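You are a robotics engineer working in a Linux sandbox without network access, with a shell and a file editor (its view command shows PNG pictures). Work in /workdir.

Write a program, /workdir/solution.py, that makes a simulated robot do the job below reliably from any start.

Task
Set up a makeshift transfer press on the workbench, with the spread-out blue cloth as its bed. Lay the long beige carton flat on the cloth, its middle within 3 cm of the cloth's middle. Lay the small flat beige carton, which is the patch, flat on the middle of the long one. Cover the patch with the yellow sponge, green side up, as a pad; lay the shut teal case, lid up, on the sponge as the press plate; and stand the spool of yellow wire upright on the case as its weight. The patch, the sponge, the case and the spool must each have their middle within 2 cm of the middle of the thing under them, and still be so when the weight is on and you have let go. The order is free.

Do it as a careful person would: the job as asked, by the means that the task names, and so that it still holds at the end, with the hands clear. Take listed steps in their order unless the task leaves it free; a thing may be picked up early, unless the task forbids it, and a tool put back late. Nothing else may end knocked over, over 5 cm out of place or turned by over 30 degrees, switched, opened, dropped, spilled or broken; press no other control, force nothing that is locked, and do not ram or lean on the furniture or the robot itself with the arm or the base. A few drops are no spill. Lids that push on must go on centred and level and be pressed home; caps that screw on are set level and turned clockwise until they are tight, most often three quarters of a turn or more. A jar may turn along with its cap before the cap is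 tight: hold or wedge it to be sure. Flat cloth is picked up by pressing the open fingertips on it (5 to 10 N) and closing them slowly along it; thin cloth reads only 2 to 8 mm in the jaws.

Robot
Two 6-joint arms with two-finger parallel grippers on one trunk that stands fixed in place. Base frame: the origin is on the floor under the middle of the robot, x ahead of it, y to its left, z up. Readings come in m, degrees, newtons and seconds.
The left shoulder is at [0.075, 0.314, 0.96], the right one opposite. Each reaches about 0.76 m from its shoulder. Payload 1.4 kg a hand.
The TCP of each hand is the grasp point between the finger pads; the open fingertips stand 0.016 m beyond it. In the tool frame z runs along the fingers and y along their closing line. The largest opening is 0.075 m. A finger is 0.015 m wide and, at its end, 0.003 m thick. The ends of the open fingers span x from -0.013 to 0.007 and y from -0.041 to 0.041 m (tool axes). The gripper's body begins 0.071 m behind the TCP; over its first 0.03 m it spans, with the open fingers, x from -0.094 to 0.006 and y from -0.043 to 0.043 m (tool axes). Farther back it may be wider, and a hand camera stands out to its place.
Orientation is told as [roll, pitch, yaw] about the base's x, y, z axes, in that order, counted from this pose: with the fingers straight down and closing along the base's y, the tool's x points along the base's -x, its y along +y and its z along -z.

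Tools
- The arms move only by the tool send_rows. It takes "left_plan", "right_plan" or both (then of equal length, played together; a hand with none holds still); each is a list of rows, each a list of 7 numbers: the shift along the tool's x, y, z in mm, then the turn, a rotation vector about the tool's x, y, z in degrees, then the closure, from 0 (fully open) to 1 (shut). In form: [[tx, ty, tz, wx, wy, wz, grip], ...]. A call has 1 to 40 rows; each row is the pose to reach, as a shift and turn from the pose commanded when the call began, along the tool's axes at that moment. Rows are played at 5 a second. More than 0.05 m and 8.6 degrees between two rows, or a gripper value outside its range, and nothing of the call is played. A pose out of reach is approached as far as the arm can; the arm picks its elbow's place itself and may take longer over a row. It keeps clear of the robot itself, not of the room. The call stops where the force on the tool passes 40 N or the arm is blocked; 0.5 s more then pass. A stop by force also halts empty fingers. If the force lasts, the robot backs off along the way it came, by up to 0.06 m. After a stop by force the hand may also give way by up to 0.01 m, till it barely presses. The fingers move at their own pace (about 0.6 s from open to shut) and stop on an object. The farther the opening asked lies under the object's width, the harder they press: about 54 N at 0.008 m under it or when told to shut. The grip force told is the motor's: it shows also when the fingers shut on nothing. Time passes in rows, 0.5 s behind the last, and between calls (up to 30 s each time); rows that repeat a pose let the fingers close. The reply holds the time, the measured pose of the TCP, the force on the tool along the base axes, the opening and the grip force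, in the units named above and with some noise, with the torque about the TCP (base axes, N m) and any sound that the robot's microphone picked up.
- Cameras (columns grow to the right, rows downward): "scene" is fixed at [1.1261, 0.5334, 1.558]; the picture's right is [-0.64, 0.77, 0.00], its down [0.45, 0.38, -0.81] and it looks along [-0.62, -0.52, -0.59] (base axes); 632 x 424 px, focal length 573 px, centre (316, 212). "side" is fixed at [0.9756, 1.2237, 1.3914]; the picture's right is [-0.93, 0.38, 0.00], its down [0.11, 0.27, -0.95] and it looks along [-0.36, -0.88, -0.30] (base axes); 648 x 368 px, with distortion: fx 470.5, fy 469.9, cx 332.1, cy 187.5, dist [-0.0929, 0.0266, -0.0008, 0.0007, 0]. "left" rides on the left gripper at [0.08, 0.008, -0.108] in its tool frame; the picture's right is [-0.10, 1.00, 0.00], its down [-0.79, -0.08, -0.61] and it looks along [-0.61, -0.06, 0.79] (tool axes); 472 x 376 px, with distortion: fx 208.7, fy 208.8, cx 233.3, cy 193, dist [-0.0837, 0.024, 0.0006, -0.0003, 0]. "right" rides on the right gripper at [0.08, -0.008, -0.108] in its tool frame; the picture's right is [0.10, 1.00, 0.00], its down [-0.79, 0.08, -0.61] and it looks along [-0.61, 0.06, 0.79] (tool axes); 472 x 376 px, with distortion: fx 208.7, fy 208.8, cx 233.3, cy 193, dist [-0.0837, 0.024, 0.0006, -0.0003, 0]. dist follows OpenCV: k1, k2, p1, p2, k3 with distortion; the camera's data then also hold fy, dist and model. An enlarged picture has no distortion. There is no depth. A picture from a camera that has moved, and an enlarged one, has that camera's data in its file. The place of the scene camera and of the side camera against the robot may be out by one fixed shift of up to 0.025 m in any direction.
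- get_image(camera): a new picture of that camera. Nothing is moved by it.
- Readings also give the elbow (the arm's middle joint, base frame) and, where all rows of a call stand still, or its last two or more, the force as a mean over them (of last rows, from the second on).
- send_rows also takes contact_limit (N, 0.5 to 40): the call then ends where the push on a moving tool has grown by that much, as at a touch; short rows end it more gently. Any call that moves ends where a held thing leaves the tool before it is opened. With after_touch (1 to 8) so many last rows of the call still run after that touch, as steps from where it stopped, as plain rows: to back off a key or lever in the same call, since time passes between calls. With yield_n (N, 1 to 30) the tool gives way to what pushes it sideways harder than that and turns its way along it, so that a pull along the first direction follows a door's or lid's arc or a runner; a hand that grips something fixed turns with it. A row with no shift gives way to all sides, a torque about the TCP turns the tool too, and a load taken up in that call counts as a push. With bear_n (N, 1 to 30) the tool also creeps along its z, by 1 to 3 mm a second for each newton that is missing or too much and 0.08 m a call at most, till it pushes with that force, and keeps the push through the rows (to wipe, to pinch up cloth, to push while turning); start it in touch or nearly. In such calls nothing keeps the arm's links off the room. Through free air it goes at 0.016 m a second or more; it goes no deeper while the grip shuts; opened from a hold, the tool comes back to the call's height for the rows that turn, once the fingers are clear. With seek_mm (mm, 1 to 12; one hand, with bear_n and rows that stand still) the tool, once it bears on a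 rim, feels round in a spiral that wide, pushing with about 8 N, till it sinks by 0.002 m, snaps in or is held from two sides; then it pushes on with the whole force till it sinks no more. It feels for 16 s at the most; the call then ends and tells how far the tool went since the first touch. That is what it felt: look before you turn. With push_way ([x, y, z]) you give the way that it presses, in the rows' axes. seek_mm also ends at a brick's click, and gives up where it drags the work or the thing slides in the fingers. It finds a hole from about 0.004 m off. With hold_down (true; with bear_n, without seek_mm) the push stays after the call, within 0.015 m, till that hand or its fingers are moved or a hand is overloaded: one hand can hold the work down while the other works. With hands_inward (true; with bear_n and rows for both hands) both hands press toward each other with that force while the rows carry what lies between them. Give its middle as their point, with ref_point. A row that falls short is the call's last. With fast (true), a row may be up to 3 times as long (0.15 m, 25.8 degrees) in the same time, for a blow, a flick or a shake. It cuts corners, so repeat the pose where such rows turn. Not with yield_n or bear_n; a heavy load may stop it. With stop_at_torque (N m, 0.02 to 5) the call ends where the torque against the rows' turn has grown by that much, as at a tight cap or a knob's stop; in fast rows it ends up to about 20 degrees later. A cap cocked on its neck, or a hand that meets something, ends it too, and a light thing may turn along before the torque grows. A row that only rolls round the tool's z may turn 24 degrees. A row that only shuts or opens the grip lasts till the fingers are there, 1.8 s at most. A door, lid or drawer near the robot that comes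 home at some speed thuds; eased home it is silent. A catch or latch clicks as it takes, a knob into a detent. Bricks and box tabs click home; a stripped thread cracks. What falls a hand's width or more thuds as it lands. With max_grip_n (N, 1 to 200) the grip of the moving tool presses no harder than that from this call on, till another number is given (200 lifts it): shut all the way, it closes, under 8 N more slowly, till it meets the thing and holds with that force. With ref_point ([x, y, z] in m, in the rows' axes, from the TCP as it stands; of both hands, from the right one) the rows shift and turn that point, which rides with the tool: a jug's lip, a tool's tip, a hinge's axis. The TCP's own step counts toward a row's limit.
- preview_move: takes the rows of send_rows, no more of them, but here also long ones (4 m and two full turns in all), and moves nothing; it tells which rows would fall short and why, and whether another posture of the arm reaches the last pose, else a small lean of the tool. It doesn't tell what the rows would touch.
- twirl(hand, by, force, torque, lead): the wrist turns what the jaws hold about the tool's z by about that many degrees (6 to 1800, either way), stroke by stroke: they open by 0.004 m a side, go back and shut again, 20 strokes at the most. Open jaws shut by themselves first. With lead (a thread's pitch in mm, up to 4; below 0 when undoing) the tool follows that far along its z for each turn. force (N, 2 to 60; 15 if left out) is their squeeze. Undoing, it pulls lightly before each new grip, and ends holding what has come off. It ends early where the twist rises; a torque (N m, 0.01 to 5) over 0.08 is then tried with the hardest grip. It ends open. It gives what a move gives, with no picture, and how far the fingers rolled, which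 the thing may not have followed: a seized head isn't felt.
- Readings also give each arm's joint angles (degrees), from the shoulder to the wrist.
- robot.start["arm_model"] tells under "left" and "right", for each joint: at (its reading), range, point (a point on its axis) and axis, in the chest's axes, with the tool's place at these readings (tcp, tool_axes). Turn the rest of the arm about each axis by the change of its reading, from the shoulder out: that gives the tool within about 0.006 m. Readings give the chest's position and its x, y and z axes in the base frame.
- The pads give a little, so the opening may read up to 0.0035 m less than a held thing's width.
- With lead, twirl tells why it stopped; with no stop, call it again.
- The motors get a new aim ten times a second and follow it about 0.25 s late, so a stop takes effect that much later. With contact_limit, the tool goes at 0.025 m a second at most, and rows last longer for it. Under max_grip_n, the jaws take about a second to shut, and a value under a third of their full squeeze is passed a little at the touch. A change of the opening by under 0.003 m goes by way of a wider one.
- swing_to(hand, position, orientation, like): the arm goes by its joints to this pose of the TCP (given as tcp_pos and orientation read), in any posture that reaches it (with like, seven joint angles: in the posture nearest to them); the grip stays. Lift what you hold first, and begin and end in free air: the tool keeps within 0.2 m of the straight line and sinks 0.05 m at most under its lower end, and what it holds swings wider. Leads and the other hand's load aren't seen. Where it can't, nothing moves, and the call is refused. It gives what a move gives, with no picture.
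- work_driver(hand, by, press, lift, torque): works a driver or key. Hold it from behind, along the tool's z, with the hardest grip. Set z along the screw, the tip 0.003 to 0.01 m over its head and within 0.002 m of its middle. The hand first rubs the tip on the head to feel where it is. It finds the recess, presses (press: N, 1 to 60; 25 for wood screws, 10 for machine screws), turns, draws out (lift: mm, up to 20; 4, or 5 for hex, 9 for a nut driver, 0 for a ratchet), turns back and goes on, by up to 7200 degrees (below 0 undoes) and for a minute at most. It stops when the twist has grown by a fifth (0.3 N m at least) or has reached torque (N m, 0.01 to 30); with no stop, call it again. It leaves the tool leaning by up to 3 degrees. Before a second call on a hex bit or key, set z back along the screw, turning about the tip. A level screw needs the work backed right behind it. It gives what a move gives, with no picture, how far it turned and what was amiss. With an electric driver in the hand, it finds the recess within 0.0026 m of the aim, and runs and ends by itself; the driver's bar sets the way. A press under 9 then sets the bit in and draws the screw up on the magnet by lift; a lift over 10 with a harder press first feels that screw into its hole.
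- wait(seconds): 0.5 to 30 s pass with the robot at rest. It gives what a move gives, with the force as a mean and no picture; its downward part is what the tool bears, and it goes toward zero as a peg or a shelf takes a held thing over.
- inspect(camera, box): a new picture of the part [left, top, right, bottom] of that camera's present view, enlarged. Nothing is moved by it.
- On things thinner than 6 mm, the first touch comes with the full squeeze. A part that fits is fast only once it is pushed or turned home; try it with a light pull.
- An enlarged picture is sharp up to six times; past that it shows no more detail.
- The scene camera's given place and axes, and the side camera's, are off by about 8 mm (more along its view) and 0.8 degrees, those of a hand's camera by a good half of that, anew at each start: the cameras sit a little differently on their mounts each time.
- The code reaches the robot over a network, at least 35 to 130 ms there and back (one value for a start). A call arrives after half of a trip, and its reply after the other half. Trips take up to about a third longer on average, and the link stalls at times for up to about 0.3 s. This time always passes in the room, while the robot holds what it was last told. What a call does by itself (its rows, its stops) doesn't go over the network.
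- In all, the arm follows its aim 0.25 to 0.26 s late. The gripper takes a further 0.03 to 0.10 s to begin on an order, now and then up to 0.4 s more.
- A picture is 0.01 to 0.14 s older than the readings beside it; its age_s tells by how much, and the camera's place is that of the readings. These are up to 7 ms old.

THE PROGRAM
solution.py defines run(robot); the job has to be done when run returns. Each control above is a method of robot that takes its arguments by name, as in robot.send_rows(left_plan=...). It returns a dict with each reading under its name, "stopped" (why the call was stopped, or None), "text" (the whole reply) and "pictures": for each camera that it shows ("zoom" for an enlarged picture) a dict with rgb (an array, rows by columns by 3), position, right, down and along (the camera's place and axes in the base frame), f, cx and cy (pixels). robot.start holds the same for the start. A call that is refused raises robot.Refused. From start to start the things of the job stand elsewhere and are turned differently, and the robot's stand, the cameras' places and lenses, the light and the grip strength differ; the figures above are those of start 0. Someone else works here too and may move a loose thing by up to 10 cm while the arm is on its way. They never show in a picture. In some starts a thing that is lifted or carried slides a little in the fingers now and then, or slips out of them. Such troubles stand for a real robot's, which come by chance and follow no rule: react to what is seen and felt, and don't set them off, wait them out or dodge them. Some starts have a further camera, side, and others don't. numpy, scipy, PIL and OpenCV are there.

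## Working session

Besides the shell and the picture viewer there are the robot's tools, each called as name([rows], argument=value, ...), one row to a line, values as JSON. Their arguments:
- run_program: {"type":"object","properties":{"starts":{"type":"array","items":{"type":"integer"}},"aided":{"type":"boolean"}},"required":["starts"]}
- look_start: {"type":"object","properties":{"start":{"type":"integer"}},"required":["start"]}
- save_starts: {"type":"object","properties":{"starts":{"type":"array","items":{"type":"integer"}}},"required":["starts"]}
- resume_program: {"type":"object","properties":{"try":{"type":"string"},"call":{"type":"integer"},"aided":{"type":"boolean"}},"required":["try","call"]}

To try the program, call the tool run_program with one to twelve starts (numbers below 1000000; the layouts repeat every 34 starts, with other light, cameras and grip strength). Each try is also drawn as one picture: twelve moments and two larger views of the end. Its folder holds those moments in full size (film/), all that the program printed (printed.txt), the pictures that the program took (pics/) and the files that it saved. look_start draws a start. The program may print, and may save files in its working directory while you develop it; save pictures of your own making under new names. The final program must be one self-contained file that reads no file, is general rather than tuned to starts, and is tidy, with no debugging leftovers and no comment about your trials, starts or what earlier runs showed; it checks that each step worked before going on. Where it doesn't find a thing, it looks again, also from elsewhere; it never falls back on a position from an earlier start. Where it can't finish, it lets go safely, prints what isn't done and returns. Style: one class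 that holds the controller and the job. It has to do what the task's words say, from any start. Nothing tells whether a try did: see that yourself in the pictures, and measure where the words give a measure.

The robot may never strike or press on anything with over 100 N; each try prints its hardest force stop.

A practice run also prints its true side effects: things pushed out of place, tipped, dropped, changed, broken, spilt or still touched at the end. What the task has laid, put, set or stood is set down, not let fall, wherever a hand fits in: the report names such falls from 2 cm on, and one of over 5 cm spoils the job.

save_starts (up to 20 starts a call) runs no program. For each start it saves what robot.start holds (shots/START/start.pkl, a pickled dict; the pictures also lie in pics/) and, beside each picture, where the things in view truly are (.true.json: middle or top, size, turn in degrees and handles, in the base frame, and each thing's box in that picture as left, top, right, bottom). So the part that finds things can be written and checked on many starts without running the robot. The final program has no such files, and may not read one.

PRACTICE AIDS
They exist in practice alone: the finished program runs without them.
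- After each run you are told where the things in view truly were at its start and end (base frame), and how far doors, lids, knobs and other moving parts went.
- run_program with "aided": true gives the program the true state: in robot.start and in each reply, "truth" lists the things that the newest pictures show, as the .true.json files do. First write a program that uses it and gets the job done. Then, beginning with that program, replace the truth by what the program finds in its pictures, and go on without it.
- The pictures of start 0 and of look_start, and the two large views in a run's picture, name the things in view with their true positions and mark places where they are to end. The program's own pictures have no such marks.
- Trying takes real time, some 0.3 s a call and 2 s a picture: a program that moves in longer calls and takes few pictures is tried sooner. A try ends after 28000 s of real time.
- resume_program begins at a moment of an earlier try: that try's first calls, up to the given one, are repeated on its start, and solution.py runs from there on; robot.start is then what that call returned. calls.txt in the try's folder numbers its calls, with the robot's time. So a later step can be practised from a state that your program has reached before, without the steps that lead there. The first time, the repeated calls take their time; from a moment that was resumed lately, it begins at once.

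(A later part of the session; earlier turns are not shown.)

```bash
cd /workdir/dev; cat src/c_vision.py src/d_plan.py
```

```text
    # ------------------------------------------------------------------ pictures

    def view_of(self, camera, picture):
        """An undistorted, white-balanced picture with the pose of its camera."""
        rgb, focal, centre = picture["rgb"], picture["f"], np.array([picture["cx"], picture["cy"]])
        if "dist" in picture:
            lens = np.array([[focal, 0, centre[0]], [0, picture["fy"], centre[1]], [0, 0, 1]])
            ideal = np.array([[focal, 0, centre[0]], [0, focal, centre[1]], [0, 0, 1]])
            rgb = cv2.undistort(rgb, lens, np.array(picture["dist"]), None, ideal)
        rgb = rgb.astype(np.float32)
        red, green, blue = cv2.split(np.log(cv2.GaussianBlur(rgb, (0, 0), 0.7) + 4))
        tint = cv2.merge([red - green, blue - green, green])
        cloth = (tint[..., 1] > 0.3) & (abs(tint[..., 0] + 0.425) < 0.225) & (green > 3.7)
        if camera not in self.casts and cloth.sum() > 1500:
            self.casts[camera] = np.median(tint[cloth], axis=0) - CLOTH_TINT
        tint -= self.casts.get(camera, (0.22, -0.28, 5.1))
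        likeness = {colour: np.minimum(np.interp(tint[..., 0], reds, (0, 1, 1, 0)),
                                       np.interp(tint[..., 1], blues, (0, 1, 1, 0))).astype(np.float32)
                    for colour, (reds, blues) in COLOURS.items()}
        likeness["beige"] *= ramp(tint[..., 2], -1.7, -1.3)
        likeness["white"] *= ramp(tint[..., 2], -0.9, -0.5)
        axes = Rotation.from_matrix(np.array([picture["right"], picture["down"], picture["along"]]).T)
        return SimpleNamespace(rgb=rgb, tint=tint, likeness=likeness, focal=focal, centre=centre - 0.5,
                               pose=frame(picture["position"], axes.as_matrix()))

    @staticmethod
    def project(view, points):
        """Pixels and depths of points."""
        local = (points - view.pose[:3, 3]) @ view.pose[:3, :3]
        depth = np.maximum(local[..., 2], 1e-3)
        return view.centre + view.focal * local[..., :2] / depth[..., None], depth

    @staticmethod
    def unproject(view, pixels, height):
        """Where the rays through the pixels meet a level plane; rays that miss it end far away."""
        rays = np.c_[(pixels - view.centre) / view.focal, np.ones(len(pixels))] @ view.pose[:3, :3].T
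        return view.pose[:3, 3] + rays * (height - view.pose[2, 3]) / np.minimum(rays[:, 2:], -1e-3)

    @staticmethod
    def sample(image, pixels):
        """Values of an image between its pixels; zero outside it."""
        grid = np.clip(pixels, -9, 9999).astype(np.float32).reshape(len(pixels), -1, 2)
        return cv2.remap(image, grid, None, cv2.INTER_LINEAR).reshape(pixels.shape[:-1] + image.shape[2:])

    @staticmethod
    def hidden(eye, points, part, pose):
        """Which points a part hides from the eye."""
        inverse = np.linalg.inv(pose)
        eye, points = carry(inverse, eye[None])[0], carry(inverse, points)
        rate = (points - eye) @ part.planes[:, :3].T + 1e-12
        meet = -(part.planes[:, :3] @ eye + part.planes[:, 3]) / rate
        enter = np.where(rate < 0, meet, 0).max(1)
        return enter < np.minimum(np.where(rate > 0, meet, np.inf).min(1),
                                  1 - 0.0002 / np.linalg.norm(points - eye, axis=1))

    def edges(self, view, name, pose, screens=()):
        """Per part of a thing: the edge points in sight, their outward directions, and which are outline."""
        eye, size = view.pose[:3, 3], np.array(view.rgb.shape[1::-1])
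        for part in PARTS[name]:
            points, axes = carry(pose, part.spots), pose[:3, :3].T
            rays = unit(points - eye)
            facing = [np.sum(rays * (normal @ axes), 1) for normal in (part.first, part.second)]
            outline = facing[0] * facing[1] < 0
            crease = (np.maximum(*facing) < -0.1) & (np.sum(part.first * part.second, 1) < 0.5)
            crease &= len(PARTS[name]) == 1
            pixels, depth = self.project(view, points)
            keep = (outline | crease) & (depth > 0.02) & np.all((pixels > 5) & (pixels < size - 6), 1)
            for screen, place in [*screens, *((other, pose) for other in PARTS[name] if other is not part)]:
                keep[keep] = ~self.hidden(eye, points[keep], screen, place)
            outward = unit(np.cross(part.along @ axes, rays))
            outward *= np.where(np.sum(outward * ((part.first + part.second) @ axes), 1) < 0, -1, 1)[:, None]
            if keep.any():
                yield part.colour, points[keep], outward[keep], outline[keep]

    def find_edges(self, view, colour, points, outward, outline, reach):
        """Search across each expected edge.  Gives its image normal, its offset in pixels and its strength."""
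        pixels, depth = self.project(view, points)
        across = self.project(view, points + 1e-4 * outward)[0] - pixels
        normal = unit(across)
        reach = np.clip(reach * view.focal / depth, 1.5, 24)[:, None]
        steps = np.arange(-np.ceil(reach.max()) - 4, np.ceil(reach.max()) + 5)
        grid = (pixels[:, None, None] + steps[:, None, None] * normal[:, None, None]
                + np.array([-1.2, 0, 1.2])[:, None] * (normal[:, None, None, ::-1] * [1, -1]))
        rgb, tint, like = (self.sample(image, grid).mean(2) for image in (view.rgb, view.tint, view.likeness[colour]))
        contrast = np.linalg.norm((tint[:, 2:] - tint[:, :-2]) * [1, 1, 0.5], axis=2)
        peak = (contrast[:, 3:-3] >= contrast[:, 2:-4]) & (contrast[:, 3:-3] >= contrast[:, 4:-2])
        inner, outer = np.maximum(like[:, 1:-7], like[:, 2:-6]), np.minimum(like[:, 6:-2], like[:, 7:-1])
        fits = np.where(outline[:, None], (0.15 + 0.85 * inner) * (1 - 0.5 * outer), 0.6 * np.sqrt(inner * outer))
        strength = peak * ramp(contrast[:, 3:-3], 0.02, 0.14) * fits * (abs(steps[4:-4]) <= reach + 0.5)
        best = np.argmax(strength * np.exp(-0.5 * (steps[4:-4] / reach) ** 2), 1)
        rows = np.arange(len(points))
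        change = np.diff(rgb[rows[:, None], best[:, None] + np.arange(2, 7)], axis=1)
        weight = np.maximum(np.sum(change * change.sum(1, keepdims=True), 2), 0) + 1e-6
        offset = steps[4:-4][best] + weight @ [-1.5, -0.5, 0.5, 1.5] / weight.sum(1)
        return normal, offset, strength[rows, best]

    def fit(self, view, poses, spreads, camera_spread, pivot, screens=(), reach=0.006):
        """Move the things and the camera until the things' edges lie on the picture's.

        A spread tells how far a pose may be off: three shifts (m), then three turns (rad).  The
        view's pose is changed in place.  Gives the new poses, and the share of each thing's
        outline that was found.
        """
        names, start = list(poses), view.pose
        prior = 1 / (np.concatenate([camera_spread, *(spreads[name] for name in names)]) + 1e-6) ** 2
        state, moved, found = np.zeros(len(prior)), dict(poses), {}
        for span in np.geomspace(reach, 0.001, 8):
            information, pull = np.diag(prior), -prior * state
            for k, name in enumerate(names, 1):
                others = [(part, moved[other]) for other in names if other != name for part in PARTS[other]]
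                hits = []
                for colour, points, outward, outline in self.edges(view, name, moved[name], [*screens, *others]):
                    normal, offset, strength = self.find_edges(view, colour, points, outward, outline, span)
                    pixels, depth = self.project(view, points)
                    slope = np.c_[normal, -np.sum(normal * (pixels - view.centre), 1) / view.focal]
                    slope = slope @ view.pose[:3, :3].T
                    pixel = depth / view.focal
                    miss, noise = offset * pixel, np.hypot(0.0004, 0.4 * pixel)
                    rates = np.zeros((len(points), len(state)))
                    rates[:, :6] = -np.c_[slope, np.cross(points - pivot - state[:3], slope)]
                    rates[:, 6 * k:6 * k + 6] = np.c_[slope, np.cross(points - moved[name][:3, 3], slope)]
                    weight = 0.3 * strength / noise ** 2 / (1 + (miss / np.hypot(noise, span / 3)) ** 2)
                    information += rates.T @ (rates * weight[:, None])
                    pull += rates.T @ (weight * miss)
                    hits += list((ramp(strength, 0.1, 0.4) * (abs(miss) < 2.5 * noise))[outline])
                found[name] = np.sum(hits) / max(len(hits), 12)
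            state += np.linalg.solve(information, pull)
            view.pose = nudge(start, state[:3], state[3:6], pivot)
            moved = {name: nudge(poses[name], state[6 * k:6 * k + 3], state[6 * k + 3:6 * k + 6])
                     for k, name in enumerate(names, 1)}
        return moved, found

    def match(self, view, poses, shifts, screens=()):
        """How well the things' colours fill their outlines, for each of many trial shifts (0 to 1)."""
        total, count = np.zeros(len(shifts)), 0
        for name, pose in poses.items():
            others = [(part, poses[other]) for other in poses if other != name for part in PARTS[other]]
            for colour, points, outward, outline in self.edges(view, name, pose, [*screens, *others]):
                chosen = np.flatnonzero(outline)[::2]
                if len(chosen):
                    rim, step = points[chosen] + shifts[:, None], 0.004 * outward[chosen]
                    inner, outer = (self.sample(view.likeness[colour], self.project(view, rim + side * step)[0])
                                    for side in (-1, 1))
                    total += np.sum(inner * (1 - 0.8 * outer), 1)
                    count += len(chosen)
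        return total / max(count, 12)

    # ------------------------------------------------------------------ reach and room

    @staticmethod
    def joints_for(hand, poses):
        """Joint angles (degrees) that give tool poses as read, and the distance from shoulder to wrist link."""
        fingers, across = poses[..., :3, 2], poses[..., :3, 0]
        wrist = poses[..., :3, :3] @ WRIST + poses[..., :3, 3] - ARM_BASE[hand]
        outward = unit(wrist * [1, 1, 0])
        pitch = np.arctan2(np.sum(fingers * outward, -1), fingers[..., 2]) % (2 * np.pi)
        out = np.sum(wrist * outward, -1) - SHOULDER - WRIST_LINK * np.sin(pitch)
        up = wrist[..., 2] - WRIST_LINK * np.cos(pitch)
        stretch = np.hypot(out, up)
        bend = np.arccos(np.clip((stretch ** 2 - UPPER_ARM ** 2 - FOREARM ** 2) / (2 * UPPER_ARM * FOREARM), -1, 1))
        lean = np.arctan2(out, up) - np.arctan2(FOREARM * np.sin(bend), UPPER_ARM + FOREARM * np.cos(bend))
        elbow = bend + np.radians(FOREARM_BEND)
        swing = np.arcsin(np.sum(fingers * np.cross(UP, outward), -1))
        unrolled = np.cos(pitch)[..., None] * outward - np.sin(pitch)[..., None] * UP
        roll = np.arctan2(np.sum(across * np.cross(fingers, unrolled), -1), np.sum(across * unrolled, -1))
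        angles = np.stack([np.radians(heading(wrist)), lean, elbow, pitch - lean - elbow, swing, roll], -1)
        return np.degrees(angles), stretch

    @staticmethod
    def pose_for(hand, joints):
        """The tool pose that these joint angles give."""
        azimuth, lean, elbow, flex, swing, roll = joints
        links = [(90, SHOULDER), (lean, UPPER_ARM), (lean + elbow - FOREARM_BEND, FOREARM),
                 (lean + elbow + flex, WRIST_LINK)]
        wrist = ARM_BASE[hand] + turn("z", azimuth) @ sum(turn("y", angle) @ UP * length for angle, length in links)
        axes = turn("z", azimuth) @ turn("y", lean + elbow + flex) @ turn("x", -swing) @ turn("z", roll)
        return frame(wrist - axes @ WRIST, axes)

    def as_read(self, hand, poses):
        """What the readings will be when the tool truly has these poses."""
        shift, twist = self.errors[hand]
        return frame(poses[..., :3, 3] - shift, poses[..., :3, :3] @ twist.T)

    def as_true(self, hand, pose):
        """Where the tool truly is when it is read at this pose."""
        shift, twist = self.errors[hand]
        return frame(pose[:3, 3] + shift, pose[:3, :3] @ twist)

    def slack(self, hand, poses):
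        """How far (m) true tool poses lie inside the arm's reach; the wrist's limits count as reach."""
        joints, stretch = self.joints_for(hand, self.as_read(hand, poses))
        wrist_room = np.min([86, 86, 116] - abs(joints[..., 3:]), -1)
        return np.minimum(np.minimum(FULL_STRETCH - stretch, stretch - 0.18), 0.002 * wrist_room)

    @staticmethod
    def distance(poses, balls, name, place):
        """Least distance between a thing and balls that ride on the poses."""
        length, width, height = SIZE[name]
        corner = width / 2 if name == SPOOL else 0
        local = carry(np.linalg.inv(place) @ poses, balls[:, :3])
        flat = abs(local[..., :2]) - [length / 2 - corner, width / 2 - corner]
        beside = np.maximum(np.linalg.norm(np.maximum(flat, 0), axis=-1) - corner, 0)
        return np.min(np.hypot(beside, np.maximum(local[..., 2] - height, 0)) - balls[:, 3], -1)

    def room(self, hand, poses, floor, others):
        """For tool poses at a thing lying at height `floor`: cost of their tightness (infinite where they
        cannot be had), and per other thing whether it is in the way."""
        slack = self.slack(hand, poses)
        lowest = np.min(carry(poses, HAND_BALLS[:, :3])[..., 2] - HAND_BALLS[:, 3], -1) - CLOTH_TOP
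        cost = 2 * ramp(slack, 0.025, 0) ** 2 + 2 * ramp(lowest, 0.018, -0.005) ** 2
        cost[(slack < 0) | (lowest < -0.005)] = np.inf
        blocked = {}
        for name, place in others.items():
            gap = self.distance(poses, HAND_BALLS, name, place)
            if place[2, 3] + SIZE[name][2] > floor + 0.005:
                gap = np.minimum(gap, self.distance(poses, FINGER_BALLS, name, place) + 0.003)
            cost += 2 * ramp(gap, 0.025, 0.005) ** 2
            blocked[name] = gap < 0.006
        return cost, blocked

    def grasps(self, name, place):
        """Ways to take a thing: the tool's poses in the thing's frame, and what speaks against each."""
        spots, sides, skews, heights, _ = GRASPS[name]
        skews = sorted({sign * skew for skew in skews for sign in (-1, 1)})
        spot, side, end, skew, height, tilt = np.array(list(product(
            spots, sides, (0, 180), skews, heights, (0, 10, 20, 26, 32, 38, 42, 46, 49, 52, 55, 57, 59, 61, 63)))).T
        axes = turn("z", side + end + skew) @ turn("y", -tilt) @ FINGERS_DOWN
        position = turn("z", side + end)[:, :, 0] * spot[:, None] - axes @ PAD
        on_cloth = 0.0015 * (place[2, 3] > BENCH + 0.003)
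        position[:, 2] = height + on_cloth + 0.016 * np.cos(np.radians(tilt)) + 0.007 * np.sin(np.radians(tilt))
        cost = (((tilt - 34) / 25) ** 2 + (skew / max(skews[-1], 1)) ** 2 + 150 * (height - heights[0])
                + 2 * (spot / min(spots)) ** 2 + 0.2 * (side * (name == PATCH) > 0))
        return frame(position, axes), cost

    def settings(self, hand, held, goal, others):
        """For each way of holding a thing (its poses in the tool's frame): the best tool pose for setting it
        down level at the goal, and its cost."""
        level = np.linalg.inv(held)[:, None]
        veer = np.array([0, -10, 10, -20, 20, -32, 32, -45, 45])
        facing = heading(np.cross(level[..., :3, 1], UP))
        poses = frame(goal, turn("z", heading(goal - ARM_BASE[hand]) + veer - facing)) @ level
        cost, blocked = self.room(hand, poses, goal[2], others)
        cost += (veer / 40) ** 2 + np.where(sum(blocked.values()), np.inf, 0)
        best, rows = cost.argmin(1), np.arange(len(held))
        return poses[rows, best], cost[rows, best]

    def plan(self, name, goal, places, hands=HANDS):
        """The best way to take a thing for the goal: hand, tool pose, the things in the way, and whether
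        the same grasp also serves to set it down there.  None if no hand reaches it."""
        others = {other: place for other, place in places.items() if other != name}
        local, base_cost = self.grasps(name, places[name])
        best = None
        for hand in hands:
            reached = np.flatnonzero(self.slack(hand, places[name] @ local) > 0)
            poses = places[name] @ local[reached]
            cost, blocked = self.room(hand, poses, places[name][2, 3], others)
            cost += base_cost[reached] + (self.joints_for(hand, poses)[0][:, 5] / 60) ** 2 + 4 * sum(blocked.values())
            short = [k for k in np.argsort(cost)[:200] if np.isfinite(cost[k])]
            if short:
                onward = self.settings(hand, np.linalg.inv(local[reached[short]]), goal, others)[1]
                total = cost[short] + np.minimum(onward, 7)
                k = short[total.argmin()]
                if best is None or total.min() < best.cost:
                    best = SimpleNamespace(hand=hand, pose=poses[k], cost=total.min(), onward=onward[total.argmin()],
                                           direct=onward[total.argmin()] < 7,
                                           blockers=[other for other in blocked if blocked[other][k]])
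        return best
```

```bash
cd /workdir/dev; cat src/e_move.py src/f_look.py
```

```text
    # ------------------------------------------------------------------ moving

    def read_pose(self, hand):
        axes = Rotation.from_euler("xyz", self.readings[hand + "_orientation"], degrees=True).as_matrix()
        return frame(self.readings[hand + "_tcp_pos"], axes @ FINGERS_DOWN)

    def tool(self, hand):
        return self.as_true(hand, self.read_pose(hand))

    def gap(self, hand):
        return self.readings[hand + "_finger_gap"]

    def take_aim(self, hand):
        """Command the pose that the tool is read at, so that the commanded pose is known again."""
        pose = self.aims[hand] = self.read_pose(hand)
        self.headings[hand] = np.zeros(6)
        angles = Rotation.from_matrix(pose[:3, :3] @ FINGERS_DOWN).as_euler("xyz", degrees=True)
        try:
            self.readings = self.robot.swing_to(hand=hand, position=pose[:3, 3].tolist(), orientation=angles.tolist(),
                                                like=list(self.readings[hand + "_joint angles"]))
        except self.robot.Refused:
            pass

    def send(self, hand, poses, **options):
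        """Play commanded poses.  A call that is stopped is a setback."""
        for first in range(0, len(poses), 40):
            steps = np.linalg.inv(self.aims[hand]) @ poses[first:first + 40]
            rows = np.c_[1000 * steps[:, :3, 3], Rotation.from_matrix(steps[:, :3, :3]).as_rotvec(degrees=True),
                         np.full(len(steps), self.grips[hand])]
            self.readings = self.robot.send_rows(**{hand + "_plan": rows.tolist()}, **options)
            self.aims[hand] = self.aims[hand] @ steps[-1]
            if self.readings["stopped"]:
                reason = self.readings["stopped"]
                self.take_aim(hand)
                raise Setback(f"the {hand} arm stopped: {reason}")

    def follow(self, hand, poses, press=0.0):
        """Lead the tool through true poses.  Each joint is commanded ahead by what friction and load hold
        it back, and by what it takes to press down with `press` newtons."""
        have = self.joints_for(hand, self.read_pose(hand))[0]
        limit = 2.5 * JOINT_PLAY + 0.8
        lead = np.clip(self.joints_for(hand, self.aims[hand])[0] - have, -limit, limit)
        commands = []
        for want in self.joints_for(hand, self.as_read(hand, poses))[0]:
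            way = np.where(abs(want - have) > 0.04, np.sign(want - have), self.headings[hand])
            lead = lead + 0.7 * JOINT_PLAY * (way - self.headings[hand])
            have, self.headings[hand] = want, way
            joints = np.clip(want + lead, [-140, -85, FOREARM_BEND + 6, -87, -87, -117], [165, 115, 170, 87, 87, 117])
            commands.append(self.pose_for(hand, joints))
        self.send(hand, np.array(commands))

    @staticmethod
    def between(hand, start, goal, step):
        """Poses from start to goal, eased in and out, along an arc about the arm's base."""
        offsets = [pose[:3, 3] - ARM_BASE[hand] for pose in (start, goal)]
        sweep = wrap(heading(offsets[1]) - heading(offsets[0]))
        swung_back = turn("z", -sweep)
        twist = Rotation.from_matrix(start[:3, :3].T @ swung_back @ goal[:3, :3]).as_rotvec()
        rows = max(np.linalg.norm(offsets[1] - offsets[0]) / step, (np.degrees(np.linalg.norm(twist)) + abs(sweep)) / 6)
        share = 0.5 - 0.5 * np.cos(np.linspace(0, np.pi, int(1.6 * rows) + 2)[1:, None])
        straight = frame(offsets[0] + share * (swung_back @ offsets[1] - offsets[0]),
                         start[:3, :3] @ Rotation.from_rotvec(share * twist).as_matrix())
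        return frame(ARM_BASE[hand], turn("z", share[:, 0] * sweep)) @ straight

    def glide(self, hand, goal, tolerance=None, step=0.012):
        """Move straight to a true pose; with a tolerance, correct until the readings are that near to it."""
        self.follow(hand, self.between(hand, self.tool(hand), goal, step))
        for _ in range(4 if tolerance else 0):
            if np.linalg.norm(self.tool(hand)[:3, 3] - goal[:3, 3]) < tolerance:
                break
            self.follow(hand, goal[None])

    def clearance(self, hand, poses):
        """Least distance of the hand and its load from the bench and from the things on it."""
        balls = np.vstack([HAND_BALLS, FINGER_BALLS])
        if hand in self.held:
            name, held = self.held[hand]
            spots = carry(held, np.vstack([part.spots[::5] for part in PARTS[name]]))
            balls = np.vstack([balls, np.c_[spots, np.zeros(len(spots))]])
        gaps = [self.distance(poses, balls, name, place) for name, place in self.places.items()]
        return np.min([np.min(carry(poses, balls[:, :3])[..., 2] - balls[:, 3], -1) - CLOTH_TOP, *gaps], 0)

    def travel(self, hand, goal):
        """Go to a true pose in free air, on the lowest path that stays clear of everything."""
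        start = self.tool(hand)
        step = 0.018 if hand in self.held else 0.028
        ends = np.array([start, goal])
        enough = min(0.03, self.clearance(hand, ends).min() - 0.002)
        path = self.between(hand, start, goal, step)
        for level in np.arange(ends[:, 2, 3].min() + 0.02, 1.15, 0.02):
            if self.clearance(hand, path).min() >= enough:
                break
            corners = ends.copy()
            corners[:, 2, 3] = np.maximum(ends[:, 2, 3], level)
            stations = [start, *(self.within_reach(hand, corner) for corner in corners), goal]
            path = np.vstack([self.between(hand, a, b, step) for a, b in zip(stations, stations[1:])])
        self.follow(hand, path)

    def within_reach(self, hand, pose):
        """The pose, drawn in toward the arm's base as far as it takes to reach it."""
        inward = unit((ARM_BASE[hand] - pose[:3, 3]) * [1, 1, 0])
        options = nudge(pose, np.arange(0, 0.2, 0.002)[:, None] * inward)
        stretch = self.joints_for(hand, self.as_read(hand, options))[1]
        return options[np.argmax(stretch < FULL_STRETCH - 0.002)]

    def stand_off(self, hand, pose, height):
        """A pose above the given one, and a little back along the fingers."""
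        return self.within_reach(hand, nudge(pose, height * (UP - 0.5 * pose[:3, 2] * [1, 1, 0])))

    @staticmethod
    def radial_pose(hand, azimuth, radius, height, tilt):
        axes = turn("z", azimuth)
        position = ARM_BASE[hand] * [1, 1, 0] + axes @ [radius, 0, height]
        return frame(position, axes @ turn("y", -tilt) @ FINGERS_DOWN)

    def park(self, hand):
        """Draw the arm in, out of the other's way and out of the scene camera's view of the bench."""
        rest = self.radial_pose(hand, self.homes[hand], 0.28, 1.08, 28)
        if np.linalg.norm(self.tool(hand)[:3, 3] - rest[:3, 3]) > 0.04:
            self.travel(hand, rest)

    def set_grip(self, hand, closure, force=200):
        self.grips[hand] = closure
        self.send(hand, np.repeat(self.aims[hand][None], 3, 0), max_grip_n=force)

    # ------------------------------------------------------------------ finding things

    def resting_height(self, spot):
        on_cloth = self.cloth is not None and cv2.pointPolygonTest(self.cloth, tuple(map(float, spot[:2])), False) > 0
        return CLOTH_TOP if on_cloth else BENCH

    def screens(self, skip=(), hand=None):
        """The parts that may hide things: other things, and the hand that looks, with its load."""
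        parts = [(part, place) for name, place in self.places.items() if name not in skip for part in PARTS[name]]
        if hand:
            tool = self.tool(hand)
            parts += [(FINGERS[side], tool @ frame([0, side * self.gap(hand) / 2, 0])) for side in FINGERS]
            parts.append((GRIPPER_BODY, tool))
            if hand in self.held and self.held[hand][0] not in skip:
                name, held = self.held[hand]
                parts += [(part, tool @ held) for part in PARTS[name]]
        return parts

    def find_cloth(self, view):
        """Note the cloth's outline and middle, if enough of it shows."""
        mask = cv2.morphologyEx((view.likeness["blue"] > 0.5).astype(np.uint8), cv2.MORPH_OPEN, np.ones((3, 3)))
        patches = sorted(cv2.findContours(mask, cv2.RETR_EXTERNAL, cv2.CHAIN_APPROX_NONE)[0], key=cv2.contourArea)
        rims = [self.unproject(view, patch[:, 0], CLOTH_TOP)[:, :2] for patch in patches[::-1][:4] if len(patch) > 40]
        if rims:
            rim = np.vstack([rim for rim in rims if np.linalg.norm(rim.mean(0) - rims[0].mean(0)) < 0.25])
            outline = cv2.convexHull(rim.astype(np.float32))
            centre, sides, _ = cv2.minAreaRect(outline)
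            if 0.28 < min(sides) and max(sides) < 0.40:
                self.cloth, self.middle = outline, np.array(centre)

    def best_match(self, view, name, pose, span, rise, screens):
        """The pose near the given one, at any heading, in which the thing's colours match best."""
        steps = np.linspace(-span, span, 2 * round(span / 0.004) + 1)
        shifts = np.array(list(product(steps, steps, np.linspace(-rise, rise, 2 * round(rise / 0.004) + 1))))
        best = (-1, pose)
        for yaw in range(0, 180, {SPOOL: 180, LONG: 6}.get(name, 15)):
            turned = nudge(pose, 0, np.radians(yaw) * UP)
            scores = self.match(view, {name: turned}, shifts, screens)
            if scores.max() > best[0]:
                best = scores.max(), nudge(turned, shifts[scores.argmax()])
        return best

    def search(self, view, name, screens):
        """Look for a thing all over a picture.  Gives its pose, or None."""
        colour = PARTS[name][-1 if name == SPONGE else 0].colour
        mask = cv2.morphologyEx((view.likeness[colour] > 0.5).astype(np.uint8), cv2.MORPH_OPEN, np.ones((3, 3)))
        _, _, stats, centres = cv2.connectedComponentsWithStats(mask)
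        seeds = self.unproject(view, centres[1:], BENCH + 0.7 * SIZE[name][2])
        areas = stats[1:, cv2.CC_STAT_AREA] * (self.project(view, seeds)[1] / view.focal) ** 2
        share = areas / (SIZE[name][0] * SIZE[name][1])
        near = np.min([np.linalg.norm(seeds - base, axis=1) for base in ARM_BASE.values()], 0) < 0.95
        likely = np.flatnonzero(near & (seeds[:, 0] > 0.15) & (share > 0.12) & (share < 4))
        best = (0.3, None)
        for seed in seeds[sorted(likely, key=lambda k: abs(np.log(share[k])))[:6]]:
            pose = frame([*seed[:2], self.resting_height(seed)])
            score, pose = self.best_match(view, name, pose, 0.04 if name == LONG else 0.02, 0, screens)
            if score > 0.25:
                score, pose = self.confirm(view, name, pose, screens)
                best = max(best, (score, pose), key=lambda pair: pair[0])
        return best[1]

    def confirm(self, view, name, pose, screens):
        """Fit a lying thing with the camera held still.  Gives a score (0 to 1) and its pose."""
        moved, found = self.fit(view, {name: pose}, {name: [0.01, 0.01, 0, 0, 0, 0.3]}, [0] * 6, UP, screens)
        return found[name] * self.match(view, moved, np.zeros((1, 3)), screens)[0], moved[name]

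    def scene_view(self, around=None):
        """A picture from the scene camera: whole, or enlarged about some points."""
        if around is None:
            picture = self.robot.get_image(camera="scene")["pictures"]["scene"]
        else:
            whole = self.wholes["scene"]
            whole.pose = self.scene_pose
            picture = self.robot.inspect(camera="scene", box=self.box_about(whole, around, 12))["pictures"]["zoom"]
        view = self.view_of("scene", picture)
        view.pose = view.pose if self.scene_pose is None else self.scene_pose
        return view

    def box_about(self, view, points, margin):
        """The part of a picture, of the picture's own shape, that holds the points."""
        size = np.array(view.rgb.shape[1::-1])
        pixels = np.clip(self.project(view, points)[0], 0, size)
        half = size * np.clip(np.max((np.ptp(pixels, axis=0) + 2 * margin) / size), 0.2, 1) / 2
        centre = np.clip((pixels.min(0) + pixels.max(0)) / 2, half, size - half)
        return [int(edge) for edge in (*(centre - half), *(centre + half))]

    def survey(self):
        """Find the cloth and all things that are not yet stacked in the scene camera's picture."""
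        view = self.scene_view()
        self.find_cloth(view)
        for name in LAYERS[len(self.stack):]:
            place = self.search(view, name, self.screens(skip=LAYERS[len(self.stack):]))
            if place is not None:
                self.places[name] = place
        if self.scene_pose is None and self.places:
            spreads = {name: [0.05, 0.05, 0, 0, 0, 0.2] for name in self.places}
            for _ in range(2):
                self.places.update(self.fit(view, self.places, spreads, [0, 0, 0.02, 0.012, 0.012, 0],
                                            view.pose[:3, 3], reach=0.004)[0])
            self.scene_pose = view.pose
            self.find_cloth(view)

    def hand_view(self, hand, around, margin):
        """An enlarged picture from a hand's camera, with the camera's true pose as far as it is known."""
        whole = self.wholes[hand]
        mount = nudge(self.mounts[hand], self.mount_errors.get(hand, 0))
        whole.pose = self.tool(hand) @ mount
        picture = self.robot.inspect(camera=hand, box=self.box_about(whole, around, margin))["pictures"]["zoom"]
        view = self.view_of(hand, picture)
        view.read, view.mount = view.pose @ np.linalg.inv(self.mounts[hand]), mount
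        view.pose = self.as_true(hand, view.read) @ mount
        return view

    def calibrate(self, hand):
        """Learn how the hand's camera really sits, from where it sees the fingertips against the cloth."""
        toward = np.r_[self.middle, 0] - ARM_BASE[hand]
        for veer in (0, 10, -10, 20):
            self.travel(hand, self.radial_pose(hand, heading(toward) + veer, min(np.hypot(*toward[:2]) - 0.1, 0.46),
                                               1.0, 24))
            tips = np.array([TIP * [1, side, 1] for side in (-1, 1)])
            view = self.hand_view(hand, carry(self.tool(hand), tips), 50)
            view.pose = view.mount
            pixels = [self.fingertip(view, pixel) for pixel in self.project(view, tips)[0]]
            if all(pixel is not None for pixel in pixels):
                rays = unit(np.c_[(pixels - view.centre) / view.focal, [1, 1]]) @ view.mount[:3, :3].T
                across = [np.eye(3) - np.outer(ray, ray) for ray in rays]
                eye = np.linalg.solve(sum(across), across[0] @ tips[0] + across[1] @ tips[1])
                if np.linalg.norm(eye - view.mount[:3, 3]) < 0.02:
                    self.mount_errors[hand] = eye - view.mount[:3, 3]
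                    return
        self.mount_errors[hand] = np.zeros(3)

    @staticmethod
    def fingertip(view, pixel):
        """The topmost point of the dark finger near a pixel, or None if what lies behind it is too dark."""
        half = int(0.1 * view.focal)
        corner = np.maximum(pixel.astype(int) - half, 0)
        light = view.rgb[corner[1]:corner[1] + 2 * half, corner[0]:corner[0] + 2 * half].max(2)
        light = cv2.resize(cv2.GaussianBlur(light, (0, 0), 0.5), None, fx=3, fy=3)
        behind, finger = np.percentile(light[:half], 20), np.percentile(light[-half:], 8)
        labels = cv2.connectedComponents((light < (behind + finger) / 2).astype(np.uint8))[1]
        if behind < 1.6 * finger or not labels[-1].any():
            return None
        rows, columns = np.nonzero(labels == np.bincount(labels[-1][labels[-1] > 0]).argmax())
        if rows.min() == 0:
            return None
        return corner + np.array([columns[rows < rows.min() + 9].mean() + 0.5, rows.min()]) / 3 - 0.5

    def corners(self, name, pose):
        return carry(pose, slab(*SIZE[name][:2], [(0, 0), (SIZE[name][2], 0)]))

    def look(self, hand, names, doubt):
        """Look at a thing, or at the layers of the stack, and at what the hand holds.  `doubt` tells how far
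        (m) they may be from where they are thought to be.  Tells whether they were seen."""
        around = [self.corners(name, self.places[name]) for name in names]
        if hand in self.held:
            around.append(self.corners(self.held[hand][0], self.tool(hand) @ self.held[hand][1]))
        view = self.hand_view(hand, np.vstack(around), 15 + 1200 * doubt)
        if hand in self.held:
            self.see_held(hand, view)
        return bool(names) and self.see_lying(hand, view, names, doubt)

    def see_lying(self, hand, view, names, doubt):
        """Fit lying things in a hand's picture, and learn from them where the hand truly is."""
        start, screens = view.pose, self.screens(names, hand)
        poses = {name: self.places[name] for name in names}
        guesses = [(np.zeros(3), poses)]
        if len(names) == 1:
            pose = self.best_match(view, names[0], poses[names[0]], doubt, min(doubt, 0.016), screens)[1]
            guesses.append((pose[:3, 3] - poses[names[0]][:3, 3], {names[0]: frame(poses[names[0]][:3, 3], pose[:3, :3])}))
            spreads = {names[0]: [0, 0, 0, 0, 0, 0.2]}
        else:
            steps = np.linspace(-doubt, doubt, 2 * round(doubt / 0.003) + 1)
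            shifts = np.array(list(product(steps, steps, steps[abs(steps) < 0.017])))
            guesses.append((shifts[self.match(view, poses, shifts, screens).argmax()], poses))
            spreads = {name: [0.001, 0.001, 0.001, 0.015, 0.015, 0.03] for name in names}
            spreads[names[-1]] = [0.004, 0.004, 0.002, 0.03, 0.03, 0.1]
        best = None
        for shift, guess in guesses:
            view.pose = nudge(start, -shift)
            tool = view.pose @ np.linalg.inv(view.mount)
            seen_from = self.screens(names) + [(part, nudge(pose, -shift)) for part, pose in self.screens(LAYERS, hand)]
            moved, found = self.fit(view, guess, spreads, [0.01, 0.01, 0.01, 0.03, 0.03, 0.002], tool[:3, 3], seen_from)
            score = np.mean(list(found.values())) + self.match(view, moved, np.zeros((1, 3)), seen_from)[0]
            if best is None or score > best[0]:
                best = score, view.pose, moved, found
        score, view.pose, moved, found = best
        if max(found.values()) < 0.5:
            return False
        tool = view.pose @ np.linalg.inv(view.mount)
        self.errors[hand] = tool[:3, 3] - view.read[:3, 3], view.read[:3, :3].T @ tool[:3, :3]
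        self.places.update({name: moved[name] for name in names if found[name] > 0.4})
        return True

    def see_held(self, hand, view):
        """Fit the thing in the hand, which may have slid."""
        name, held = self.held[hand]
        tool = view.pose @ np.linalg.inv(view.mount)
        screens = self.screens(LAYERS, hand)
        moved, found = self.fit(view, {name: tool @ held}, {name: [0.005] * 3 + [0.08] * 3}, [0] * 6, UP, screens)
        if found[name] > 0.45:
            self.held[hand] = name, np.linalg.inv(tool) @ moved[name]
```

```bash
cd /workdir/dev; cat src/g_job.py hooks.py; cat tv.py; ls /workdir /workdir/runs /workdir/shots
```

```text
    # ------------------------------------------------------------------ the job

    def goal_of(self, name):
        """Where the middle of a layer's underside belongs."""
        index = LAYERS.index(name)
        below = [layer for layer in self.stack if LAYERS.index(layer) < index]
        if not below:
            return np.r_[self.middle, CLOTH_TOP + sum(SIZE[layer][2] for layer in LAYERS[:index])]
        height = self.places[below[-1]][2, 3] + sum(SIZE[layer][2] for layer in LAYERS[len(below) - 1:index])
        return np.r_[self.places[below[:2][-1]][:2, 3], height]

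    def pick(self, name, goal, hand):
        """Take a thing, looking again on the way down."""
        if hand not in self.mount_errors:
            self.calibrate(hand)
        group = self.stack + [name] if self.places[name][2, 3] > CLOTH_TOP + 0.008 else [name]
        for height, doubt in ((0.08, 0.04), (SIZE[name][2] + 0.012, 0.012), (0, 0)):
            plan = self.plan(name, goal, self.places, [hand])
            if plan is None or plan.blockers:
                raise Setback(f"the {name} lies otherwise than thought")
            if height == 0:
                break
            if height == 0.08:
                self.travel(hand, self.stand_off(hand, plan.pose, height))
            else:
                self.glide(hand, self.stand_off(hand, plan.pose, height), 0.003)
            if not self.look(hand, group, doubt):
                raise Setback(f"the {name} is not where it was")
        self.glide(hand, plan.pose, 0.0015, step=0.008)
        self.set_grip(hand, 1.0, GRASPS[name][4])
        if self.gap(hand) < 0.02:
            raise Setback(f"the fingers missed the {name}")
        held = np.linalg.inv(self.tool(hand)) @ self.places.pop(name)
        held[1, 3] = 0
        self.held[hand] = name, held
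        self.glide(hand, self.within_reach(hand, nudge(self.tool(hand), 0.045 * UP)))

    def put(self, hand, goal, stacking):
        """Set the held thing down, on the stack or else on the cloth, and look at how it lies."""
        name = self.held[hand][0]
        under = list(self.stack) if stacking else []
        for height, doubt in ((0.045, 0.03), (0.012, 0.009), (-0.001, 0)):
            goal = self.goal_of(name) if stacking else goal
            poses, cost = self.settings(hand, self.held[hand][1][None], goal, self.places)
            pose = self.within_reach(hand, nudge(poses[0], height * UP))
            if height > 0.04:
                self.travel(hand, pose)
            else:
                self.glide(hand, pose, 0.0015, step=0.008)
            if doubt:
                self.look(hand, under, doubt)
        place = self.tool(hand) @ self.held.pop(hand)[1]
        self.places[name] = frame([*place[:2, 3], goal[2]], turn("z", heading(place[:3, 0])))
        self.set_grip(hand, 0.0)
        self.glide(hand, self.stand_off(hand, self.tool(hand), 0.06))
        if not self.look(hand, under + [name], 0.009):
            raise Setback(f"the {name} is not where it was put")
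        if stacking:
            self.stack.append(name)

    def work(self):
        for hand in HANDS:
            self.take_aim(hand)
            start = self.tool(hand)
            radius = np.hypot(*(start[:2, 3] - ARM_BASE[hand][:2]))
            self.glide(hand, self.radial_pose(hand, self.homes[hand], radius, max(start[2, 3], 1.02), 30), step=0.025)
            self.park(hand)
        for name in LAYERS:
            self.survey()
            plan = self.plan(name, self.goal_of(name), self.places)
            self.pick(name, self.goal_of(name), plan.hand)
            self.put(plan.hand, self.goal_of(name), True)
            self.park(plan.hand)


def run(robot):
    TransferPress(robot).work()


# ======================= dev hooks =======================
import pickle, copy, time, traceback
np.set_printoptions(precision=1, suppress=True, linewidth=220)
_V = open("verbose.txt", "w"); _LOG = []; _N = [0]; _T0 = time.time()
def _v(*a): print(f"[{_N[0]}]", *a, file=_V, flush=True)
_TN = {LONG: 'test leads carton', PATCH: 'bits carton', SPONGE: 'sponge', CASE: 'teal bit case', SPOOL: 'small yellow wire spool'}
class _Spy:
    def __init__(s, robot): s._r = robot; s.start = robot.start; s.Refused = robot.Refused; s.truth = {}; s.pic = None
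    def __getattr__(s, n):
        def call(**k):
            _N[0] += 1
            r = getattr(s._r, n)(**k)
            if r.get('pictures'):
                s.pic = r['pictures']
                for t in r.get('truth') or []: s.truth[t['name']] = t
            if r.get('stopped') or 'short' in r.get('text', '') or 'sound' in r.get('text', ''):
                _v('   !!', n, r.get('stopped'), [l for l in r['text'].split('\n') if not l.startswith(('left_', 'right_', 'chest'))])
            return r
        return call
def _state(p): return copy.deepcopy({k: v for k, v in p.__dict__.items() if k not in ('robot', 'wholes', 'readings')} | {'readings': {k: v for k, v in p.readings.items() if k not in ('pictures', 'truth', 'arm_model')}})
def _ps(T): return f"{T[:3,3]*1000} y{heading(T[:3,0]):.0f} t{np.degrees(np.arccos(np.clip(abs(T[2,2]),0,1))):.1f}"
def _tr(p, n):
    t = p.robot.truth.get(_TN[n]); return '' if t is None else f"TRUE {np.array(t['centre'])*1000} y{t.get('yaw',0)+90:.0f} t{t.get('tilt')}"
def _wrap(name, after, before=None):
    f = getattr(TransferPress, name, None)
    if f is None: return
    def g(p, *a, **k):
        b = before(p, *a, **k) if before else None
        try: r = f(p, *a, **k)
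        except Exception as e: _v(name, 'RAISED', repr(e)); raise
        if after: after(p, r, b, *a, **k)
        return r
    setattr(TransferPress, name, g)
def _err(p, h): return f"err {p.errors[h][0]*1000} {Rotation.from_matrix(p.errors[h][1]).as_rotvec(degrees=True)}"
_F = {}
def _fit(p, r, b, *a, **k): _F.update({n: round(float(x), 2) for n, x in r[1].items()})
_wrap('fit', _fit)
def _look(p, r, b, h, names, *a, **k):
    _LOG.append(('look', _N[0], b, (h, names, *a), p.robot.pic, copy.deepcopy(p.robot.truth), _state(p)))
    _v('look', h, r, _err(p, h), {n: _F.get(n) for n in names}); _F2 = dict(_F); _F.clear()
    for n in names:
        if n in p.places: _v('      ', n, _ps(p.places[n]), _tr(p, n))
    if h in p.held: n, T = p.held[h]; _v('       held', n, _F2.get(n), T[:3, 3] * 1000, _ps(p.tool(h) @ T), _tr(p, n))
_wrap('look', _look, lambda p, *a, **k: _state(p))
def _survey(p, r, b, *a, **k):
    _LOG.append(('survey', _N[0], b, a, p.robot.pic, copy.deepcopy(p.robot.truth), _state(p)))
    _v('survey', None if p.middle is None else p.middle * 1000, p.robot.truth.get('microfibre cloth', {}).get('centre'), p.stack)
    for n in p.places: _v('      ', n, _ps(p.places[n]), _tr(p, n))
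_wrap('survey', _survey, lambda p, *a, **k: _state(p))
def _mv(tag): return lambda p, r, b, h, goal, *a, **k: _v(tag, h, _ps(goal), 'miss', (p.tool(h) - goal)[:3, 3] * 1000, f'calls {_N[0]-b} slack {p.slack(h, goal)*1000:.0f} F', p.readings[h + '_contact_force'], 'gap', p.gap(h))
_wrap('glide', _mv('glide'), lambda *a, **k: _N[0]); _wrap('travel', _mv('travel'), lambda *a, **k: _N[0])
_wrap('set_grip', lambda p, r, b, h, *a, **k: _v('grip', h, a, p.gap(h), p.readings[h + '_grip_force']))
_wrap('calibrate', lambda p, r, b, h: (_v('calib', h, p.mount_errors[h] * 1000, p.casts), _LOG.append(('calib', _N[0], None, (h,), p.robot.pic, None, _state(p)))))
for _n in ('pick', 'put', 'pull', 'shift_aside', 'recover', 'transfer'):
    _wrap(_n, None, lambda p, *a, _n=_n, **k: _v('==', _n, [x for x in a if isinstance(x, (str, bool))], 'clock', p.readings['clock'], f'real {time.time()-_T0:.0f}'))
def run(robot):
    try: TransferPress(_Spy(robot)).work()
    except Exception: traceback.print_exc(file=_V); print(traceback.format_exc()[-400:])
    finally: pickle.dump((robot.start, _LOG), open('log.pkl', 'wb')); _v(f'real {time.time()-_T0:.0f}')
import pickle,sys,glob,time,numpy as np
np.set_printoptions(precision=2,suppress=True,linewidth=200)
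src=open('/workdir/dev/src/a_geom.py').read()+open('/workdir/dev/src/b_things.py').read()+'class P:\n    def __init__(s): s.casts={}\n'+open('/workdir/dev/src/c_vision.py').read()
exec(src)
TN={LONG:'test leads carton',PATCH:'bits carton',SPONGE:'sponge',CASE:'teal bit case',SPOOL:'small yellow wire spool'}
def true_poses(truth):
    T={t['name']:t for t in truth}; B={}
    for k,n in TN.items():
        if n not in T: continue
        t=T[n]; c=np.array(t['centre'],float)
        if k==SPONGE:
            C=np.array(t['corners']); e=max((C[1]-C[0],C[2]-C[1]),key=lambda e:np.hypot(*e[:2])); yaw=heading(e); c[2]-=.016
        else: yaw=t['yaw']+90; c[2]=t['foot_top_z'][0]
        B[k]=frame(c,turn('z',yaw))
    return B
def draw(p,view,poses,screens=(),z=2):
    im=cv2.resize(view.rgb.astype(np.uint8),None,fx=z,fy=z,interpolation=cv2.INTER_CUBIC)
    for n,T in poses.items():
        oth=[(q,poses[o]) for o in poses if o!=n for q in PARTS[o]]
        for col,pts,out,ol in p.edges(view,n,T,[*screens,*oth]):
            nr,off,st=p.find_edges(view,col,pts,out,ol,.001); px=p.project(view,pts)[0]
            for a,s,o in zip(px,st,off): cv2.circle(im,tuple(int(round(((v+.5)*z-.5)*8)) for v in a),10,(0,255,0) if s>.25 else (255,0,0),-1,cv2.LINE_AA,3)
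    return im
def sheet(ims,cols,out='/workdir/dev/v.png'):
    h=max(i.shape[0] for i in ims); w=max(i.shape[1] for i in ims); M=np.zeros((h*((len(ims)+cols-1)//cols),w*cols,3),np.uint8)
    for k,i in enumerate(ims): M[k//cols*h:k//cols*h+i.shape[0],k%cols*w:k%cols*w+i.shape[1]]=i
    cv2.imwrite(out,M[...,::-1])
/workdir:
__pycache__
dev
pics
runs
shots
solution.py
start0

/workdir/runs:
003_start1
004_start8
005_start30
006_start12
006_start25
007_start10
007_start4
008_start1
008_start12
009_start25
009_start8

/workdir/shots:
0
1
10
11
12
13
14
15
16
17
18
19
2
20
21
22
23
24
25
26
27
28
29
3
30
31
32
33
34
35
36
37
38
39
4
5
6
7
8
9
```

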